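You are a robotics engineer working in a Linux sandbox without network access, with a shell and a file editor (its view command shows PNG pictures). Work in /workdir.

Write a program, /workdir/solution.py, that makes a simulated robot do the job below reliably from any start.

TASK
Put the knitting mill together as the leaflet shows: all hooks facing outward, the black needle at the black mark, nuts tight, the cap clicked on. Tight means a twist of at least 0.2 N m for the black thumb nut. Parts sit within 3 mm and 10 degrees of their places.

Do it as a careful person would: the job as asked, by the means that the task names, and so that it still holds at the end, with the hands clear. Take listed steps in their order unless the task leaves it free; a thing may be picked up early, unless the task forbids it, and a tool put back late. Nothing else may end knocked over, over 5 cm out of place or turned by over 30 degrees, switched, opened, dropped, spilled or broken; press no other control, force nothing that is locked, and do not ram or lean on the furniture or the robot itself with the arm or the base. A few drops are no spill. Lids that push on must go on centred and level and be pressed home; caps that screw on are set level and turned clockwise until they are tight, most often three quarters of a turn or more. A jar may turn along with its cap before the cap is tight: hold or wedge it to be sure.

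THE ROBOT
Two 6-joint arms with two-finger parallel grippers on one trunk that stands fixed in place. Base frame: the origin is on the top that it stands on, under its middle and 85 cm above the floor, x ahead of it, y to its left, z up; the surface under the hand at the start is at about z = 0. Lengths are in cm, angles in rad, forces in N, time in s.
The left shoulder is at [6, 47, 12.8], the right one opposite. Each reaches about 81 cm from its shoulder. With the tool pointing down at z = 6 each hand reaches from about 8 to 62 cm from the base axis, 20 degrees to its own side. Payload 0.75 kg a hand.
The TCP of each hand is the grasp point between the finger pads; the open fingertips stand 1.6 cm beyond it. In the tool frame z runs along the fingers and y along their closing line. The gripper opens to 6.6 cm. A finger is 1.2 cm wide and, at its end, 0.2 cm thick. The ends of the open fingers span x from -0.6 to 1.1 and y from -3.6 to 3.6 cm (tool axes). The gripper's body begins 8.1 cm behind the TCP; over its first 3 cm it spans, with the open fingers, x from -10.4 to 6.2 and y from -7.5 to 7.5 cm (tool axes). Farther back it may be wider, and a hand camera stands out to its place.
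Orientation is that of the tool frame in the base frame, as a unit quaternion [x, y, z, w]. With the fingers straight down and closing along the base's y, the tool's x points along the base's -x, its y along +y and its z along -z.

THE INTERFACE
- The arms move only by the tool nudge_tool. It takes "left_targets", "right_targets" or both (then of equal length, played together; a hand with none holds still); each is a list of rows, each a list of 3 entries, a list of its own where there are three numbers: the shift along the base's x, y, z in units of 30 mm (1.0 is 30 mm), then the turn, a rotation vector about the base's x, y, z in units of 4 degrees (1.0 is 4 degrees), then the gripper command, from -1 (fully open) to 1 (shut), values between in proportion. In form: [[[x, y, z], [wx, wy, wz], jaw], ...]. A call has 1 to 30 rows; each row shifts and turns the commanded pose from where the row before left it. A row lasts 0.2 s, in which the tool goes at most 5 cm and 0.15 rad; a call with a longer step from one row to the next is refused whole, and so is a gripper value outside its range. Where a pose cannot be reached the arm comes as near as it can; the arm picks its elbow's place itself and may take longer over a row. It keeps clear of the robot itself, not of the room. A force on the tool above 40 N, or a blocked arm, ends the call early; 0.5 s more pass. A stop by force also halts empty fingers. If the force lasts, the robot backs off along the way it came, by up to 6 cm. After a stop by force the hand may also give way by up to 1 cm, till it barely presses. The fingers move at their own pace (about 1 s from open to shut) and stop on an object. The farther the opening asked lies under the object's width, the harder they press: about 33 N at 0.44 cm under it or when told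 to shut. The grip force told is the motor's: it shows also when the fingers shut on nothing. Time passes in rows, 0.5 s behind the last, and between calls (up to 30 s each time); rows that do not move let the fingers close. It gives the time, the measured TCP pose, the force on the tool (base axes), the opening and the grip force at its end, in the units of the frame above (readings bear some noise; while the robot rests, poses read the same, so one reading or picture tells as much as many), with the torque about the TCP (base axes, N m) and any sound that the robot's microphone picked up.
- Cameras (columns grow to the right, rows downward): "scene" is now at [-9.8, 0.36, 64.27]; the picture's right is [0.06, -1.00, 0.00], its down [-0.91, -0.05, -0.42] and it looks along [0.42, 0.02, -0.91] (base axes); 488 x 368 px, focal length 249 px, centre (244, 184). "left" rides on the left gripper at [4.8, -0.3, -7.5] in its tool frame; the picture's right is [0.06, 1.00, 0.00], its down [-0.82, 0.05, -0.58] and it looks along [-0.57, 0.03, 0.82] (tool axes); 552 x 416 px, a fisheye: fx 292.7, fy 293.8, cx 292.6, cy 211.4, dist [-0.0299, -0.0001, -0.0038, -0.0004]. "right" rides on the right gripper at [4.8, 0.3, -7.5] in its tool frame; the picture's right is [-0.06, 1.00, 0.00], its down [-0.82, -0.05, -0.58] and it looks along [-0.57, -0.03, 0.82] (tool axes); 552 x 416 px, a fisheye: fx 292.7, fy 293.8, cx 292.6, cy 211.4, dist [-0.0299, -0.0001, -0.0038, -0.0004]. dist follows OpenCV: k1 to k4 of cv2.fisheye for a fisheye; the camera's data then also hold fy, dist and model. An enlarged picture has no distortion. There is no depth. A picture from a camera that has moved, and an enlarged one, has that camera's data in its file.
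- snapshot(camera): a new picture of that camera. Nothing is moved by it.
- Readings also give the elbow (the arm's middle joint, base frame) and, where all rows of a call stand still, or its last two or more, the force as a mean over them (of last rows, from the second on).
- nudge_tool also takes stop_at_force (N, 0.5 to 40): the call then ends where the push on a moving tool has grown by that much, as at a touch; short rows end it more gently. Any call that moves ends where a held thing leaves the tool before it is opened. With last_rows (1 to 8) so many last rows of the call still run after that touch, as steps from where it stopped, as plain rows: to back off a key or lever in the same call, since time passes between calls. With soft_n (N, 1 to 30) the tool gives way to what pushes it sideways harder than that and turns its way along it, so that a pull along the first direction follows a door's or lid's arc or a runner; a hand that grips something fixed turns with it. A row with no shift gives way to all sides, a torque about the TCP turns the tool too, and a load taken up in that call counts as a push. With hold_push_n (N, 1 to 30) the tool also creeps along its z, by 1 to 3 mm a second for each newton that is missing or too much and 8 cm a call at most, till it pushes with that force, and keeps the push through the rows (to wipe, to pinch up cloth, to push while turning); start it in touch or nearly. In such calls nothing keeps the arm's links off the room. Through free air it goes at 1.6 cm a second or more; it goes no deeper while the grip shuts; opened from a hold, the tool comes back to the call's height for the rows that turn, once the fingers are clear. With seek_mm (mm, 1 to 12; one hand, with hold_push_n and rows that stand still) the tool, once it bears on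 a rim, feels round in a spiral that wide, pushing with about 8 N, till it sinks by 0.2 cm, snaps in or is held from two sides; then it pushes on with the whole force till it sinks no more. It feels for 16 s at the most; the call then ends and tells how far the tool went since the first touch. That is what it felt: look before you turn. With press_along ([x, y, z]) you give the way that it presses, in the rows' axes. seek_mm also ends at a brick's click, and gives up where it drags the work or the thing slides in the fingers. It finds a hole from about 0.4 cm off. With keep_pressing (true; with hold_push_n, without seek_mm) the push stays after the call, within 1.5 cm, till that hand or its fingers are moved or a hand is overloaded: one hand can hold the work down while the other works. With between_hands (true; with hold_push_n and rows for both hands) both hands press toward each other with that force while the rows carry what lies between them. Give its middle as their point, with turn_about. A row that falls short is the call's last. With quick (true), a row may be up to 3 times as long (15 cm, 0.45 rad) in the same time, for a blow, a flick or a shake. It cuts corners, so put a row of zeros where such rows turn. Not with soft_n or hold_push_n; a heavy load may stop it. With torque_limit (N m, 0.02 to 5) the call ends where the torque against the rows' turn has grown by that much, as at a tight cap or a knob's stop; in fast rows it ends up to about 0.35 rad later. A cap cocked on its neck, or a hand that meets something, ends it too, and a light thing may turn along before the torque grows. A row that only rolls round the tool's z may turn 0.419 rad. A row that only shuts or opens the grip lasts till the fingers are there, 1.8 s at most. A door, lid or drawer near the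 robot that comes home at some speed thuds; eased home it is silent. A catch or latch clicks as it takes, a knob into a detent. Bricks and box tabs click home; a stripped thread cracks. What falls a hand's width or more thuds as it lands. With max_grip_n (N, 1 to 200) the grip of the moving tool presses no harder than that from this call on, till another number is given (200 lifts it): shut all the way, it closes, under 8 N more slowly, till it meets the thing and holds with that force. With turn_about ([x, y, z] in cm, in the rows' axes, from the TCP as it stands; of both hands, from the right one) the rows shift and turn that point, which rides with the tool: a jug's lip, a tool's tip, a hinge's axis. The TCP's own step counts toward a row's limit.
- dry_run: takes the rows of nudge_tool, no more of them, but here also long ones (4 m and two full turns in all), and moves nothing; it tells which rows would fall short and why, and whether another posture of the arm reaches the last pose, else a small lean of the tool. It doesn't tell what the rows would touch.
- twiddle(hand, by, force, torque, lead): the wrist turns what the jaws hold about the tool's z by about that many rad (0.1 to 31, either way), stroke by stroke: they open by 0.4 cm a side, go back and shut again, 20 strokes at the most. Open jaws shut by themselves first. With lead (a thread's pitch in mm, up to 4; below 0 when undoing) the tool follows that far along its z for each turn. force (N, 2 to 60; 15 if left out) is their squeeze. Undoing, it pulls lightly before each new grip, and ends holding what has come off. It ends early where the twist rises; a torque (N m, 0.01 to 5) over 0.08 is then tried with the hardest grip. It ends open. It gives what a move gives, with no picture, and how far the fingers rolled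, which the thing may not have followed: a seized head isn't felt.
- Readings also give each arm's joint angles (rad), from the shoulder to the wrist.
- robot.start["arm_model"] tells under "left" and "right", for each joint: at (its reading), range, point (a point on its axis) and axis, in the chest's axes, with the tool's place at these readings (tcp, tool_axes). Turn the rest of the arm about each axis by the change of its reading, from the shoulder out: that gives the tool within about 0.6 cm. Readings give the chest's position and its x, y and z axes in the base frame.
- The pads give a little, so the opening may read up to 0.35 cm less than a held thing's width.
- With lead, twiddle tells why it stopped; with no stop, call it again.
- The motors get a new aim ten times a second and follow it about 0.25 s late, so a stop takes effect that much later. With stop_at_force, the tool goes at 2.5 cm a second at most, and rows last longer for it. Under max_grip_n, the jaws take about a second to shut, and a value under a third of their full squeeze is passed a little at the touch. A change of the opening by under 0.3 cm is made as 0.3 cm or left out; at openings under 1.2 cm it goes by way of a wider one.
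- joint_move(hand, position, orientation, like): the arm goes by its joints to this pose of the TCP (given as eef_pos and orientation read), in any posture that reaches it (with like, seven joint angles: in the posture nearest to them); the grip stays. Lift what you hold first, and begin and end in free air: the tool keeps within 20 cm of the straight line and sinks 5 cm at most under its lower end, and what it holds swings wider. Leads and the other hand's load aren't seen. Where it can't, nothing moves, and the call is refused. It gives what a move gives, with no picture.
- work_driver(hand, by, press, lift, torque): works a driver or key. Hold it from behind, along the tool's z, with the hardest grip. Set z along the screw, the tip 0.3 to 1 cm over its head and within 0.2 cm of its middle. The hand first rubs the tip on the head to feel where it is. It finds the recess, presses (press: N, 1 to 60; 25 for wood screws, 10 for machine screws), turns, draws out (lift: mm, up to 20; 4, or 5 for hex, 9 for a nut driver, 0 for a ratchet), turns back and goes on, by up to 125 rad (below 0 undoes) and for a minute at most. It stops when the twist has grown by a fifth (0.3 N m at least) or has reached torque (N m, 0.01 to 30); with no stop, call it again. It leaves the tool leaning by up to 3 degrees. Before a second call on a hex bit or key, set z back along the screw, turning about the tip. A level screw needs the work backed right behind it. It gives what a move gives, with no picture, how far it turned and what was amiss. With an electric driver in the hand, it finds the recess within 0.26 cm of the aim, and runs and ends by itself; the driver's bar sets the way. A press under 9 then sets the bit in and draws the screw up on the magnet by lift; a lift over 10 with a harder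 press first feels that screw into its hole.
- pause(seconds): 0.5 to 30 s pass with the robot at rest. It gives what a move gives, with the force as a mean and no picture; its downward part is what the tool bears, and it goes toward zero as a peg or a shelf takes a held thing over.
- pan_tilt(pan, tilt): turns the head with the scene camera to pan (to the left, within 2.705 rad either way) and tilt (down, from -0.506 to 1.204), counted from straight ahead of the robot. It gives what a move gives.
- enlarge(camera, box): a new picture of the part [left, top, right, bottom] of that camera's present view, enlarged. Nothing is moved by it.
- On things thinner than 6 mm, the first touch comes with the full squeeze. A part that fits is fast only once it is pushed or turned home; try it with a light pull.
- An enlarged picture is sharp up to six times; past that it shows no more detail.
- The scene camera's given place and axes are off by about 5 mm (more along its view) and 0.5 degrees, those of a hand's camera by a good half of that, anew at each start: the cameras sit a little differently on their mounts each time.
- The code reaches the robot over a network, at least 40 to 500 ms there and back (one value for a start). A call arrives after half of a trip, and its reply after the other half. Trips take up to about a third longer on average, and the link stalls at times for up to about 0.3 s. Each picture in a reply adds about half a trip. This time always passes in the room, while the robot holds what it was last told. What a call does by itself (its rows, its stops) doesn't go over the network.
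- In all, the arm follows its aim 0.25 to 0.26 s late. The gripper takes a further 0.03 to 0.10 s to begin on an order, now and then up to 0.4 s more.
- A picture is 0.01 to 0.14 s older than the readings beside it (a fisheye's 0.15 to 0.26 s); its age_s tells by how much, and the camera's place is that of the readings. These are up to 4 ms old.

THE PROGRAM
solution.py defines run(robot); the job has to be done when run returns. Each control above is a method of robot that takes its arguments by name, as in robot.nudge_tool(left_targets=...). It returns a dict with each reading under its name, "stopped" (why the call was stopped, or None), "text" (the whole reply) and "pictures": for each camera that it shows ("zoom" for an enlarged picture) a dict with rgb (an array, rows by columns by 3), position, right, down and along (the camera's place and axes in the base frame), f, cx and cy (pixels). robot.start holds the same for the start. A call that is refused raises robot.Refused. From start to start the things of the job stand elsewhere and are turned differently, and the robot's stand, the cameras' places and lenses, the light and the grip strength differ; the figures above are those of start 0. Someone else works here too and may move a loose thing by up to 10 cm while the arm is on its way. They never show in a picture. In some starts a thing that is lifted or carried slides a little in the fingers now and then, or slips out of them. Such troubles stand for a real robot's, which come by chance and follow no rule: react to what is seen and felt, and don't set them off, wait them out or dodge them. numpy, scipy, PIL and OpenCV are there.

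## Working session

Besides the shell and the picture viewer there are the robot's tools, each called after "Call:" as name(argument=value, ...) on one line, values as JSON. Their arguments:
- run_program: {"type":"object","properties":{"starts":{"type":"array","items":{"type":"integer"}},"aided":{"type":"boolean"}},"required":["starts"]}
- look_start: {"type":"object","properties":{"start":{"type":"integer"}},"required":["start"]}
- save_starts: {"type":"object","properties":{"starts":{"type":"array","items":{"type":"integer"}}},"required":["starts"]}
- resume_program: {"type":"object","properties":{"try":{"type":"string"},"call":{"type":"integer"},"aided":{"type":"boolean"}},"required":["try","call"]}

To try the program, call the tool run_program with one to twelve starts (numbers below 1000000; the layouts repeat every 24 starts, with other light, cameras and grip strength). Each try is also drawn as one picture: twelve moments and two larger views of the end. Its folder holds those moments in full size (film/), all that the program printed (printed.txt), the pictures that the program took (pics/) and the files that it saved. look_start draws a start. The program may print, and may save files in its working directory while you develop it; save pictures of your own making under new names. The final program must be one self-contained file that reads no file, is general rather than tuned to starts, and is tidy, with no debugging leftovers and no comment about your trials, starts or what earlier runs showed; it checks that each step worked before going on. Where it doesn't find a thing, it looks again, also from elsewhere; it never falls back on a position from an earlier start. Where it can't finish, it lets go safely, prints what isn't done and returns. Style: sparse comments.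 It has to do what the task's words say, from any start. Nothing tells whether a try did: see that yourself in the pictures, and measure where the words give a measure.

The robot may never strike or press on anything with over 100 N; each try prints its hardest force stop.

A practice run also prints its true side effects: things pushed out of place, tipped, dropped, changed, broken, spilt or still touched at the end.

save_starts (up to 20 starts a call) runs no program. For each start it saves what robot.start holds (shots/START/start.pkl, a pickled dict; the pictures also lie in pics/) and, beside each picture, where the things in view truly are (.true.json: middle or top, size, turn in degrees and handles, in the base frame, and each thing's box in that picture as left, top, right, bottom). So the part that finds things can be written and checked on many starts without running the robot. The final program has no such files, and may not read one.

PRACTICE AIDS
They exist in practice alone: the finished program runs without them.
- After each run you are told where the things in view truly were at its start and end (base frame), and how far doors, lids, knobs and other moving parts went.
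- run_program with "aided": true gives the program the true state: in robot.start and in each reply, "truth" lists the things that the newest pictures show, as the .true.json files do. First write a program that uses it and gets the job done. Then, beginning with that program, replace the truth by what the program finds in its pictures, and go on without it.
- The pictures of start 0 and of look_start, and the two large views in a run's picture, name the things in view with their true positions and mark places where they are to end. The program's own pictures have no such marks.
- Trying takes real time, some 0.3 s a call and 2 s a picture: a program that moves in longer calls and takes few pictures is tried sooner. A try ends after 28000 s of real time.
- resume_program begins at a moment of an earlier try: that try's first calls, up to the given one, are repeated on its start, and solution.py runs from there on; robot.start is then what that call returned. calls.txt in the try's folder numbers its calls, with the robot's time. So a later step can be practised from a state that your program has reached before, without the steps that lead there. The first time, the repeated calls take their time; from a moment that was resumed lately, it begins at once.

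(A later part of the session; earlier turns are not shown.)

```bash
cd /workdir && ls && cat final.sh mk.sh && wc -l src/* && cat exp/e22.py
```

```text
exp
final.sh
mk.sh
pics
runs
shots
solution.py
src
start0
tmp
tools
#!/bin/bash
cd /workdir; cat src/*.py | grep -v '  #D$' | cat -s > tmp/final_raw.py
python3 - <<'P'
import re
s=open('/workdir/tmp/final_raw.py').read()
s=re.sub(r'\n\n(?=(def |class |@functools|# -----))', '\n\n\n', s)
s=re.sub(r'(# -{20,}[^\n]*)\n\n\n', r'\1\n\n', s)
s=re.sub(r'(?m)^( {4}(?:return|self\.| {4})[^\n]*)\n\n(?=[A-Z])', r'\1\n\n\n', s)
open('/workdir/solution.py','w').write(s.rstrip()+'\n')
P
python3 -c "import ast;ast.parse(open('solution.py').read())"; wc -l solution.py; grep -nE 'say\(|keep\(|LAGLOG|checkpoint|#D' solution.py
#!/bin/bash
cd /workdir; cat src/*.py exp/log.py "$1" > solution.py; python3 -c "import ast;ast.parse(open('solution.py').read())"
   106 src/a_geom.py
   310 src/b_vision.py
   214 src/c_kit.py
   296 src/d_arm.py
   212 src/e_find.py
   273 src/f_bench.py
   132 src/g_plan.py
   448 src/h_work.py
  1991 total
def body(B,robot):
    B.prepare()
    B.assemble()
    say('DONE',len(B.open_seats()),B.clicked(),'t',robot.t,'calls',robot.n)
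    B.scene();B.scene(B.mill[:3,3]+4*Z,4)
run=guarded(body)
```

```bash
cd /workdir && cat src/d_arm.py src/f_bench.py
```

```text
# ---------------------------------------------------------------- the arms

FRICTION = np.array([2.5, 14, 4, 3, 3.5, 3]) * 1e-3  # rad by which a moving joint trails its command
GIVE = np.array([1, 4, 1, 0, 0, 0]) * 1e-3  # rad by which it trails for each N m
USUAL_LOAD = np.array([0, 5, 3, 0, 0, 0])


class Arm:
    """One arm, moved in true poses.

    It learns two things as it works: how far the joints, the shoulder and the
    camera truly lie from their readings, and how far the joints trail their commands.
    """

    def __init__(self, robot, side, sounds):
        self.robot, self.side, self.sounds = robot, side, sounds
        start = robot.start
        model = start["arm_model"][side]
        chest = np.subtract(start[side + "_eef_pos"], model["tcp"])
        self.joints = [i for i, axis in enumerate(model["axis"]) if any(axis)]
        self.axes = unit(np.array(model["axis"])[self.joints])
        self.points = np.array(model["point"])[self.joints] + chest
        self.zero = np.array(model["at"])[self.joints]
        self.limits = np.array(model["range"])[self.joints] + [0.04, -0.04]
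        self.limits[[2, 4], 0] = 0.42, 0.25  # clear of the stretched elbow and the straight wrist
        self.tip = pose(model["tcp"] + chest, Rotation.from_matrix(np.transpose(model["tool_axes"])).as_matrix())
        self.sign, self.spin = np.sign(self.points[0, 1]), np.sign(self.axes[5] @ self.tip[:3, 2])
        self.note(start)
        self.whole, self.gain = View(start["pictures"][side]), np.ones(3)
        self.lens = inv(self.tip) @ self.whole.T
        self.jaw, self.drag = OPEN, [0.05]  # drag: the torques read while the wrist turned freely
        # joint offsets, give under load, shoulder's place, camera's shift and turn
        self.errors = np.zeros(21)
        self.error_prior = np.diag(np.r_[np.full(6, 3 * DEG), np.array([1, 1, 2, 8, 4, 1]) * 1e-3,
                                         0.8, 0.8, 0.25, np.full(3, 0.3), np.full(3, 0.4 * DEG)] ** -2.0)
        self.sightings = []
        # command's offset, sag under load, friction, friction under load, local rest
        self.lag = np.r_[np.zeros(12), FRICTION, np.zeros(12)]
        self.lag_cov = np.diag(np.r_[np.zeros(6), np.array([0, 1.5, 3, 6, 6, 0]) * 1e-3, FRICTION / 2,
                                     np.array([0, 1.5, 1.5, 0, 0, 0]) * 1e-3, np.full(6, 3e-3)] ** 2)
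        self.anchor()

    def note(self, reply):
        """Takes the joint angles that agree best with all of the rounded readings."""
        self.reply, self.width = reply, reply[self.side + "_grip_width"]
        self.sounds += re.findall("snap|pop", str(reply.get("heard")))
        told = pose(reply[self.side + "_eef_pos"], Rotation.from_quat(reply[self.side + "_orientation"]).as_matrix())
        q = (np.array(reply[self.side + "_joint angles"])[self.joints] / DEG).round(1) * DEG
        T, J, _ = self.chain(q)
        info = spread(0.015, 0.05)
        self.q = q + np.linalg.solve(J.T @ info @ J + np.eye(6) / (0.03 * DEG) ** 2, J.T @ info @ gap(T, told))

    def anchor(self, doubt=1.0):
        """Starts the record of the command anew, after a call that has moved it on its own."""
        self.command, self.aim = self.chain(self.q)[0], self.q
        self.lag[:6] = self.lag_cov[:6] = self.lag_cov[:, :6] = 0
        self.lag_cov[:6, :6] = np.linalg.inv(spread(0.6 * doubt, 0.7 * doubt))
        LAGLOG.append((self.side, "anchor", self.q, self.reply["text"][-300:]))  #D

    def chain(self, q):
        """The tool's pose, its Jacobian and a rough gravity torque at each joint."""
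        T, axes, points = np.eye(4), [], []
        for axis, point, angle in zip(self.axes, self.points, q - self.zero):
            axes.append(T[:3, :3] @ axis)
            points.append(put(T, point))
            R = rot(axis * angle)
            T = T @ pose(point - R @ point, R)
        T, axes, points = T @ self.tip, np.array(axes), np.array(points)
        mass = np.array([0, 0, 0.7, 0.6, 0.3, 0.8])
        lever = np.array([mass[j:] @ (points[j:] - points[j]) for j in range(6)])
        load = (np.cross(lever, -0.1 * Z) * axes).sum(1)
        return T, np.r_[np.cross(axes, T[:3, 3] - points).T, axes.T], load

    def solve(self, T, q):
        for _ in range(40):
            now, J, _ = self.chain(q)
            step = np.linalg.lstsq(J, gap(now, T), rcond=None)[0]
            q = q + step / max(1, abs(step).max() / 0.4)
            if abs(step).max() < 1e-4:
                return q
        return None

    def bent(self, q):
        return q + self.errors[:6] + self.errors[6:12] * (self.chain(q)[2] - USUAL_LOAD)

    def true(self, q=None):
        return moved(self.chain(self.bent(self.q if q is None else q))[0], self.errors[12:15])

    def mount(self):
        return moved(self.lens, self.errors[15:])

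    def angles(self, T, near=None):
        """The readings at which the tool truly is at T, or None if that is out of reach."""
        if near is None:
            across = T[:2, 3] - self.points[0, :2]
            waist = heading(across) * self.axes[0, 2]
            near = np.array([waist, 0, 1.5, 0, 1.6, 0])
            turned = self.chain(near)[0]
            near[5] = heading(turned[:3, :3].T @ T[:3, 0]) * (self.chain(near)[1][3:, 5] @ turned[:3, 2])
        goal = self.solve(moved(T, -self.errors[12:15]), near)
        if goal is None:
            return None
        q = 2 * goal - self.bent(goal)
        q = wrap(q + goal - self.bent(q))
        return q if (q > self.limits[:, 0]).all() and (q < self.limits[:, 1]).all() else None

    def reaches(self, *poses):
        return all(self.angles(T) is not None for T in poses)

    def aloft(self, T, z):
        """The pose at that height, leaning outward as far as the wrist needs it to."""
        T = at_height(T, z)
        axis = unit(np.cross(T[:3, 3] - self.points[0], Z))
        for lean in range(0, 50, 5):
            leaning = moved(T, np.r_[0, 0, 0, axis * lean * DEG])
            if self.reaches(leaning):
                return leaning
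        return None

    def meets_robot(self, *targets):
        """Whether the robot's shoulder or post is in the way to the last target, or close to it."""
        qs = self.path(targets, 3)
        shoulder, post = (unit((p - targets[-1][:3, 3]) * [1, 1, 0]) for p in (self.points[0], 0))
        qs = [qs[i] for i in np.linspace(0, len(qs) - 1, 16).round().astype(int)[1:]]
        poses = [self.command] + [self.chain(q + self.trail(q, np.zeros(6)) @ self.lag)[0] for q in qs]
        rows = [self.row(gap(a, b)) for a, b in zip(poses, poses[1:])]
        rows += [self.row(np.r_[shift, 0, 0, 0]) for shift in (shoulder, 0.6 * post - shoulder)]
        return "fall short" in self.robot.dry_run(**{self.side + "_targets": rows})["text"]

    def trail(self, q, way):
        T, J, load = self.chain(q)
        offset = np.linalg.inv(J)
        return np.c_[offset[:, :3], offset[:, 3:] @ T[:3, :3], np.diag(load), np.diag(way),
                     np.diag(way * (abs(load) - 5)), np.eye(6)]

    def path(self, targets, speed):
        qs, T0 = [self.q], self.true()
        for T1 in targets:
            q0, q1 = qs[-1], self.angles(T1)
            if q1 is None:
                raise Trouble(f"the {self.side} hand cannot reach {T1[:3, 3].round(1)}")
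            turn = abs(q1 - q0)
            count = int(max(norm(gap(T0, T1)[:3]) / speed, (turn[5] + turn[0]) / 0.1 if turn[5] > 0.3 else 0,
                            norm(gap(T0, T1)[3:]) / 0.1, turn[:5].max() / 0.13)) + 1
            for s in np.arange(1, count + 1) / count:
                blend = q0 + s * (q1 - q0)
                T = pose(T0[:3, 3] + s * (T1[:3, 3] - T0[:3, 3]), self.true(blend)[:3, :3])
                q = self.angles(T, blend)
                qs.append(blend if q is None else q)
            T0 = T1
        return qs

    def row(self, d=np.zeros(6)):
        return [(d[:3] / 3).tolist(), (d[3:] / (4 * DEG)).tolist(), float(np.clip(1 - 2 * self.jaw / OPEN, -1, 1))]

    def send(self, rows, **options):
        for i in range(0, len(rows), 30):
            try:
                self.note(self.robot.nudge_tool(**{self.side + "_targets": rows[i:i + 30]}, **options))
            except self.robot.Refused as refusal:
                self.anchor()
                raise Trouble(f"a move was refused: {refusal}") from refusal
            self.reply.get("heard") and say("   HEARD", self.reply["heard"])  #D
            if self.reply["stopped"] or "as far as" in self.reply["text"]:
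                self.anchor(0.3 if "now the measured" in self.reply["text"] else 1)
                return False
        return True

    def go(self, *targets, speed=3.0, free=True, still=1, push=0.0):
        """Moves along straight lines, pushing down with push N; tells whether the call ran through."""
        qs = self.path(targets, speed)
        centre = self.trail(self.q, np.zeros(6)) @ self.lag
        band = self.trail(self.q, np.ones(6)) @ self.lag - centre
        way = np.clip((self.aim - self.q - centre) / np.maximum(band, 1e-3), -1, 1)
        rows, edge, driven = [], self.q, np.zeros(6, bool)
        for q in qs[1:]:
            going = abs(q - edge) > 5e-4
            way, edge, driven = np.where(going, np.sign(q - edge), way), np.where(going, q, edge), driven | going
            self.aim = q + self.trail(q, way) @ self.lag - GIVE * self.chain(q)[1][2] * push / 100
            T = self.chain(self.aim)[0]
            d = gap(self.command, T)
            parts = int(max(norm(d[:3]) / 4.9, norm(d[3:]) / 0.148)) + 1
            rows += [self.row(d / parts)] * parts
            self.command = T
        before = self.q
        LAGLOG.append((self.side, self.q, qs, self.aim, way, driven, free))  #D
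        if not self.send(rows + [self.row()] * still):
            return False
        LAGLOG[-1] += (self.q,)  #D
        if free:
            self.learn_lag(self.trail(self.q, way)[driven], (self.aim - self.q)[driven], norm(self.q[:5] - before[:5]))
        return True

    def fly(self, *targets):
        if not self.go(*targets, still=3):
            raise Trouble(f"the {self.side} arm was stopped on its way: {self.reply['stopped']}")

    def learn_lag(self, H, seen, travel):
        self.lag_cov[24:, 24:] += np.eye(6) * (0.5e-3 ** 2 + 4e-3 ** 2 * min(travel, 1))
        gain = self.lag_cov @ H.T @ np.linalg.inv(H @ self.lag_cov @ H.T + np.eye(len(H)) * 1.6e-3 ** 2)
        self.lag = self.lag + gain @ (seen - H @ self.lag)
        self.lag_cov = self.lag_cov - gain @ H @ self.lag_cov

    def sink(self, T, start, within, points=((0, 0, 1.2),), tries=5):
        """Comes down to T from start above it, correcting until the tool's points are in line."""
        for height in [start] + [0.0] * tries:
            sunk = min(0.0, self.true()[2, 3] - 0.05 - T[2, 3] - height)
            if not self.go(raised(T, height + max(sunk, -0.2 - height)), speed=1.0, still=2):
                raise Trouble(f"the {self.side} hand met something on its way down")
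            miss = put(self.true(), points) - put(T, points)
            say("    sink", height, (miss * 10).round(1).tolist(), rel(T, self.true())[3:])  #D
            if height == 0 and np.linalg.norm(miss[:, :2], axis=1).max() < within and abs(miss[:, 2].mean()) < 0.25:
                return True
        return False

    def ease(self):
        """Takes the command back to where friction alone holds the arm."""
        self.aim = self.q + self.trail(self.q, np.zeros(6)) @ self.lag
        T = self.chain(self.aim)[0]
        d, self.command = gap(self.command, T), T
        self.send([self.row(d / 2)] * 2)

    def roll(self, angle, step=0.4, still=0, **options):
        """Turns the last joint alone, clockwise as seen from the wrist; tells whether the call ran through."""
        count = int(abs(angle) / step) + 1
        axis = self.command[:3, :3] @ rot(-self.lag[3:6]) @ Z
        d = np.r_[0, 0, 0, axis * angle / count]
        self.command = moved(self.command, d * count)
        self.aim = self.aim + np.eye(6)[5] * angle * self.spin
        return self.send([self.row(d)] * count + [self.row()] * still, **options)

    def grip(self, width, force=None):
        self.jaw = width
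        self.send([self.row()], **({} if force is None else {"max_grip_n": force}))
        return self.width

    def look(self, around=None, zoom=4.0):
        """A picture from the hand's camera, enlarged about some points if they leave room for that."""
        self.whole.T = self.true() @ self.mount()
        box = None if around is None else self.whole.box(around, zoom)
        if box is None or box[2] - box[0] > 0.75 * self.whole.size[0]:
            view = View(self.robot.snapshot(camera=self.side)["pictures"][self.side], self.gain)
        else:
            view = View(self.robot.enlarge(camera=self.side, box=box)["pictures"]["zoom"], self.gain)
        view.q, view.fingers = self.q, fingers(self.width)
        return self.place(view)

    def place(self, view):
        view.tool = self.true(view.q)
        view.T = view.tool @ self.mount()
        view.hands = [(view.fingers, view.tool)]
        return view

    def see_fingers(self, *views):
        """Learns from the fingers' outline where the camera sits on the hand."""
        view = views[0]
        for v in views:
            v.hands = []
        fit = Fit(views, view.fingers, view.tool, spread(0.4, 0.4), reaches=(24, 16, 9, 5, 3, 2))
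        if fit.share > 0.35:
            turn = np.kron(np.eye(2), view.tool[:3, :3])
            cov = np.linalg.inv(turn.T @ fit.info @ turn + spread(5, 20)) + np.linalg.inv(spread(0.03, 0.2))
            self.sightings.append((None, inv(view.T) @ fit.T, np.linalg.inv(cov), np.eye(4)))
            self.refit()
        for v in views:
            self.place(v)
        return fit

    def calibrate(self, view, fit, mill):
        """Takes in where a picture showed the mill."""
        lever = np.eye(6)
        lever[:3, 3:] = np.cross(np.eye(3), fit.T[:3, 3] - view.T[:3, 3]).T
        cov = np.linalg.inv(fit.info + spread(5, 20)) + lever @ np.linalg.inv(spread(0.02, 0.06)) @ lever.T
        self.sightings.append((view.q, inv(view.T) @ fit.T, np.linalg.inv(cov), mill))
        self.refit()
        self.place(view)

    def refit(self):
        for _ in range(3):
            H, pull = self.error_prior.copy(), -self.error_prior @ self.errors
            for q, seen, info, place in self.sightings:
                tool, J = np.eye(4), np.zeros((6, 15))
                if q is not None:
                    tool, joints = self.true(q), self.chain(self.bent(q))[1]
                eye = tool @ self.mount()
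                there, R = eye @ seen, tool[:3, :3]
                if q is not None:
                    joints[:3] += np.cross(joints[3:].T, there[:3, 3] - tool[:3, 3]).T
                    J = np.c_[joints, joints * (self.chain(q)[2] - USUAL_LOAD), np.eye(6, 3)]
                J = np.c_[J, np.r_[R, 0 * R], np.r_[np.cross(R.T, there[:3, 3] - eye[:3, 3]).T, R]]
                miss = gap(there, place)
                info = info / (1 + miss @ info @ miss / 30)
                H, pull = H + J.T @ info @ J, pull + J.T @ info @ miss
            self.errors = self.errors + np.linalg.solve(H, pull)


# ---------------------------------------------------------------- the bench

class Piece:
    """A part on the bench; its holder is a rack, the mill or an arm."""

    def __init__(self, part, T, holder=None):
        self.part, self.T, self.holder = part, T, holder
        self.seat, self.sits, self.home, self.turned = None, False, False, 0.0

    @property
    def middle(self):
        return put(self.T, self.part.middle)


class Bench:
    """The robot with what it knows of the things before it."""

    def __init__(self, robot):
        self.robot, self.sounds = robot, []
        self.arms = Arm(robot, "left", self.sounds), Arm(robot, "right", self.sounds)
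        self.mill, self.head_error, self.wide, self.board = None, np.eye(4), None, None
        self.holders, self.pieces, self.tried, self.parked, self.gain = [], [], [], set(), np.ones(3)

    def things(self, but=None, mill=True):
        return ([(MILL, self.mill)] * mill + self.holders
                + [(piece.part.shape, piece.T) for piece in self.pieces if piece is not but])

    def obstacles(self, but=None):
        edges = [put(T, s.edges[:, 0]) for shape, T in self.things(but) + [self.board] for s in shape]
        return np.concatenate(edges + [put(self.mill, DRUM_TOP)])

    def ground(self, P):
        (board,), T = self.board
        return np.where(MILL[1].inset(put(inv(self.mill), P)) > 0, DECK, BOARD * (board.inset(put(inv(T), P)) > 0))

    def scene(self, around=None, zoom=3.0):
        if around is None:
            view = self.wide = View(self.robot.snapshot(camera="scene")["pictures"]["scene"], self.gain)
        else:
            reply = self.robot.enlarge(camera="scene", box=self.wide.box(around, zoom))
            view = View(reply["pictures"]["zoom"], self.gain)
        view.T = self.head_error @ view.T
        keep(view, "scene")  #D
        return view

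    def balance(self, view):
        """The gains that give the board its usual colour in a view."""
        P = np.array([(x, y, BOARD) for x in np.arange(-9, 8, 0.5) for y in np.arange(-22, 22, 0.5)])
        P = put(self.mill, P[MILL[1].inset(P) < -1.5])
        rgb = view.sample(view.project(P[view.clear(P, self.things())])[None])[0]
        rgb = rgb[(np.ptp(rgb, axis=1) < 0.45 * rgb.max(1)) & (rgb.max(1) < 0.97)]
        return GREY / np.median(rgb / rgb[:, 1:2], axis=0) if len(rgb) > 50 else np.ones(3)

    def park(self, *arms):
        for arm in arms:
            if arm not in self.parked:
                up = arm.aloft(arm.true(), max(arm.true()[2, 3], 19))
                arm.fly(*[up] * (up is not None), hand_pose([26, 32 * arm.sign, 26]))
                self.parked.add(arm)

    def route(self, arm, start, end, load=None, but=None):
        """Poses that lead from start to end, with load as points in the tool's frame.

        A load stays low on a short, clear way; otherwise the hand goes over everything.
        """
        P = self.obstacles(but)
        low = at_height(start, max(start[2, 3], end[2, 3]))
        hop = gap(low, end)
        if load is not None and norm(hop[:3]) < 12 and norm(hop[3:]) < 20 * DEG and arm.reaches(low):
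            hull = [Solid(load, "", step=9)]
            if all(room(raised(moved(low, s * hop), -1), arm.width, P, hull) > 0.6 for s in np.linspace(0, 1, 16)):
                say("  low route")  #D
                return [low, end]
        run = end[:2, 3] - start[:2, 3]
        share = np.clip((P[:, :2] - start[:2, 3]) @ run / (run @ run + 1e-6), 0, 1)
        aside = np.linalg.norm(P[:, :2] - start[:2, 3] - share[:, None] * run, axis=1)
        body = np.concatenate([s.corners for s in fingers(OPEN) + PALM] + [load] * (load is not None))
        top = P[aside < 15, 2].max(initial=BOARD) + 1.5
        ways = [arm.aloft(T, max(T[2, 3], top - (body @ T[2, :3]).min())) for T in (start, end)]
        if any(T is None for T in ways):
            raise Trouble(f"the {arm.side} hand cannot rise high enough")
        return ways + [end]

    def travel(self, arm, end, load=None, but=None):
        self.park(*(other for other in self.arms if other is not arm))
        self.parked.discard(arm)
        arm.fly(*self.route(arm, arm.true(), end, load, but))

    def bases(self):
        """Rough poses of the pink base in a new picture from the head."""
        wide = self.scene()
        for blob in blobs(ndimage.binary_closing(wide.mask("pink") > 0.5, iterations=2), 300)[:3]:
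            (x, y), sides, angle = cv2.minAreaRect(wide.on_plane(blob, DECK)[:, :2].astype(np.float32))
            if 14 < min(sides) < 22 and 20 < max(sides) < 30:
                yield pose([x, y, 0], rot(Z * (angle + 90 * (sides[0] > sides[1])) * DEG))

    def find_mill(self):
        for arm in self.arms:
            up = arm.aloft(arm.true(), min(arm.true()[2, 3] + 7, 39))
            if up is not None:
                arm.fly(up, arm.aloft(hand_pose([33, 30 * arm.sign, 0]), min(up[2, 3], 37)))
            self.park(arm)
        for pan, down in ((0, 1.15), (0, 0.95), (0.6, 1.1), (-0.6, 1.1)):
            self.robot.pan_tilt(pan=pan, tilt=down)
            for base in self.bases():
                view = self.scene(put(base, 4 * Z), 3.2)
                guess = spot_drum(view, heading(base[:3, 0]))
                if guess is None:
                    continue
                guess = min((guess, guess @ spin(np.pi)),
                            key=lambda T: view.sample(view.project(put(T, MARK))[None]).mean())
                fit = Fit([view], MILL, guess, spread(1.5, 0.7), reaches=(6, 4, 2.5, 2))
                if fit.share > 0.3:
                    self.mill = level(fit.T)
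                    self.head_error = self.mill @ inv(fit.T)
                    self.wide.T = self.head_error @ self.wide.T
                    self.gain = self.balance(self.wide)
                    self.scene()
                    return
        raise Trouble("the mill's base is not to be seen")

    def track_mill(self):
        """Follows the mill, with all that sits on it, if it has shifted."""
        self.park(*self.arms)
        riders, back = [piece for piece in self.pieces if piece.holder is MILL], inv(self.mill)
        for base in [self.mill, *self.bases()]:
            base = base @ spin(np.pi * (base[:3, 0] @ self.mill[:3, 0] < 0))
            fit = Fit([self.scene(put(base, 4 * Z), 3.2)], MILL, base, spread([0.5, 0.5, 0.01], [0.02, 0.02, 2]),
                      [(piece.part.shape, base @ back @ piece.T) for piece in riders], (9, 6, 4, 2.5, 2))
            say("  track %.2f" % fit.share, rel(self.mill, fit.T))  #D
            if fit.share > 0.3:
                self.mill = level(fit.T)
                for piece in riders:
                    piece.T = self.mill @ back @ piece.T
                return
        raise Trouble("the mill's base is not to be seen")

    def review(self):
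        """Forgets the pieces that the head's camera no longer shows on the mill."""
        view = self.scene(put(self.mill, 5 * Z), 3.5)
        for piece in [piece for piece in self.pieces if piece.holder is MILL]:
            fit = best_fit([view], piece.part, [piece.T], spread(0.12, 1.5), self.things(piece))
            say("  review", piece.part.name, "%.2f %.2f" % (fit.cover, fit.score), wrel(piece.T, fit.T))  #D
            if fit.cover < (0.25 if "black" in piece.part.colours else 0.1 if piece.part is BLUE else 0.05):
                self.pieces.remove(piece)

    def missing(self, part):
        return sum(seat.part is part for seat in SEATS) - sum(piece.part is part for piece in self.pieces)

    def survey(self):
        """Notes the board, its holders and every loose part that the head's camera shows."""
        self.board = spot_board(self.wide, self.mill), self.mill
        racks, block = spot_holders(self.wide, self.board[0], self.mill)
        self.holders = [(BLOCK, block)] * (block is not None)
        self.pieces = [piece for piece in self.pieces if piece.holder is MILL]
        for guess in racks:
            fit, needles = read_rack(self.scene(put(guess, 3 * Z), 4), guess)
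            say("  rack %.2f" % fit.share, fit.T[:2, 3], "".join(p.name[2] for p, _ in needles))  #D
            if fit.share > 0.12:
                self.holders.append((RACK, fit.T))
                self.pieces += [Piece(part, T, RACK) for part, T in needles]
        for part in (YELLOW, TEAL, CRANK, RED, ORANGE, GREEN, THUMB_NUT, BLACK, BLUE):
            if self.missing(part) > 0:
                self.spot(self.wide, self.scene, part, self.missing(part))
        for p in self.pieces: p.holder is None and say(p.part.name, rel(self.mill @ pose([-24, 0, 0]), p.T))  #D

    def search(self, part):
        """Looks for a part more closely, and then from the hands."""
        self.park(*self.arms)
        for x, y in itertools.product((24, 4, 42), (0, 22, -22, 42, -42)):
            if self.spot(self.scene([x, y, BOARD], 3.5), self.scene, part, 1):
                return True
        lookouts = (26, 20, -90), (18, 6, -45), (36, 6, -135), (12, 22, -90)
        for arm, (x, y, yaw) in itertools.product(self.arms, lookouts):
            self.travel(arm, hand_pose([x, y * arm.sign, 19], yaw * arm.sign))
            if self.spot(arm.look(), arm.look, part, 1):
                return True
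        return False

    def spot(self, view, enlarge, part, wanted):
        """Adds the pieces of a kind that a view shows, each checked in an enlargement."""
        found = 0
        for rough in candidates(view, part, self.things(), 0.05, ())[:wanted + 4]:
            middle = put(rough[0], part.middle)
            close = enlarge(middle, np.clip(110 / part.radius / view.scale(middle), 1.4, 6))
            for starts in candidates(close, part, self.things())[:2]:
                fit = self.fit_loose(close, part, starts, self.things())
                say("  spot", part.name, "%.2f" % fit.score, put(fit.T, part.middle))  #D
                shown = close.shows(close.project(put(fit.T, part.corners))).mean()
                if fit.score > 0.62 and shown > 0.7 and found < wanted:
                    self.pieces.append(Piece(part, self.set_down(close, part, fit.T, self.things(), 25).T))
                    found += 1
            if found == wanted:
                break
        return found

    def fit_loose(self, view, part, starts, others, shift=1.0):
        """The best fit from the starts; a middling one is tried again, turned about the part's own axis."""
        def fitted(T):
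            prior = spread([shift, shift, 0.5], [3, 3, 10 if part.yaws(T) else 0.1], pivot=T[:3, :3] @ part.middle)
            return best_fit([view], part, [T], prior, others)

        fit = max(map(fitted, starts), key=lambda fit: fit.score)
        if 0.3 < fit.score < 0.85 and part in (TEAL, CRANK, GREEN):
            patch = Patch(view, part, put(fit.T, part.middle), others)
            rival = fitted(max((fit.T @ spin(a * DEG) for a in range(0, part.period, 12)), key=patch.overlap))
            say("   spun %.2f against %.2f" % (rival.score, fit.score), rel(fit.T, rival.T))  #D
            fit = rival if rival.score > fit.score + 0.05 else fit
        return fit

    def set_down(self, view, part, T, others, doubt):
        """Fits a part again as one that lies flat, if it lies on one level and leans by less than doubt degrees."""
        def grounded(T):
            fit = self.fit_loose(view, part, [T], others, 0.3)
            corners, ray = put(fit.T, part.corners), put(fit.T, part.middle) - view.T[:3, 3]
            fit.sunk = max(0, np.percentile(self.ground(corners) - corners[:, 2], 90))
            fit.T = moved(fit.T, ray / ray[2] * fit.sunk)
            return fit

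        free = grounded(T)
        if part is GREEN and free.sunk > 0.4:  # its head may be propped up instead
            free = max([free, *(grounded(T @ spin(a * DEG)) for a in (-40, 40))], key=lambda f: f.score - 0.1 * f.sunk)
        P = put(T, part.corners)
        levels = self.ground(P[P[:, 2] < P[:, 2].min() + 0.45 + 0.1 * part.radius])
        rest = max(part.rests, key=lambda rest: rest[2, :3] @ T[2, :3])
        if abs(levels - np.median(levels)).mean() > 0.1 or rest[2, :3] @ T[2, :3] < np.cos(doubt * DEG):
            return free
        flat = spin(rotvec(T[:3, :3] @ rest[:3, :3].T)[2]) @ raised(rest, np.median(levels) - BOARD)
        middle = view.on_plane(view.project(put(T, part.middle)), put(flat, part.middle)[2])
        flat = moved(flat, middle - put(flat, part.middle))
        prior = spread([0.5, 0.5, 0.05], [0.7, 0.7, 5 if part.yaws(flat) else 0.1], pivot=flat[:3, :3] @ part.middle)
        fit = best_fit([view], part, [flat], prior, others)
        return fit if fit.score > free.score - (0.07 if part.radius > 3 else 0.15) else free

    def see_mill(self, arm, *views, rough=False, learn=True):
        """Sharpens the arm's calibration on the mill in its views; gives the mill's pose as they show it."""
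        guess = spot_drum(views[0], heading(self.mill[:3, 0])) if rough else self.mill
        if guess is None:
            return None
        others = self.things(mill=False)
        fit = Fit(views, MILL, guess, spread(1, 3) if rough else spread(0.4, 1.5), others,
                  (4, 2.5, 2) if rough else (9, 6, 4, 2.5, 2))
        say("   mill %.2f n %d" % (fit.share, fit.count), rel(self.mill, fit.T))  #D
        if fit.count < 80 or fit.share < 0.25:
            return None
        if not learn:
            return fit.T
        before = views[0].T
        arm.calibrate(views[0], fit, self.mill)
        for view in views:
            arm.place(view)
        return Fit(views, MILL, self.mill, spread(0.08, 0.15), others, (2.5, 2), views[0].T @ inv(before) @ fit.T).T

    def calibrate(self, arm):
        s, gains = arm.sign, []
        self.parked.discard(arm)
        stands = [((0, 7, 21), -90, 0), ((-2, 4, 18), 0, 0), ((3, 4, 17), -160, 0), ((0, 6, 15), -90, -10),
                  ((-4, 2, 14), 40, 10), ((-10, 22, 16), -60, 20), ((-12, 12, 16), -40, 15)]
        for (x, y, z), yaw, lean in stands:
            arm.fly(hand_pose(self.mill[:3, 3] + [x, s * y, z], s * yaw, lean))
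            view = arm.look()
            if len(gains) < 2:
                arm.see_fingers(view)
            if self.see_mill(arm, view, rough=len(gains) < 3) is not None:
                gains.append(self.balance(view))
            keep(view, "calib", arm)  #D
        self.park(arm)
        if len(gains) < 4:
            raise Trouble(f"the {arm.side} camera does not show the mill well enough")
        arm.gain = arm.gain * np.median(gains, axis=0)
        say("  gain", arm.gain, self.gain)  #D
```

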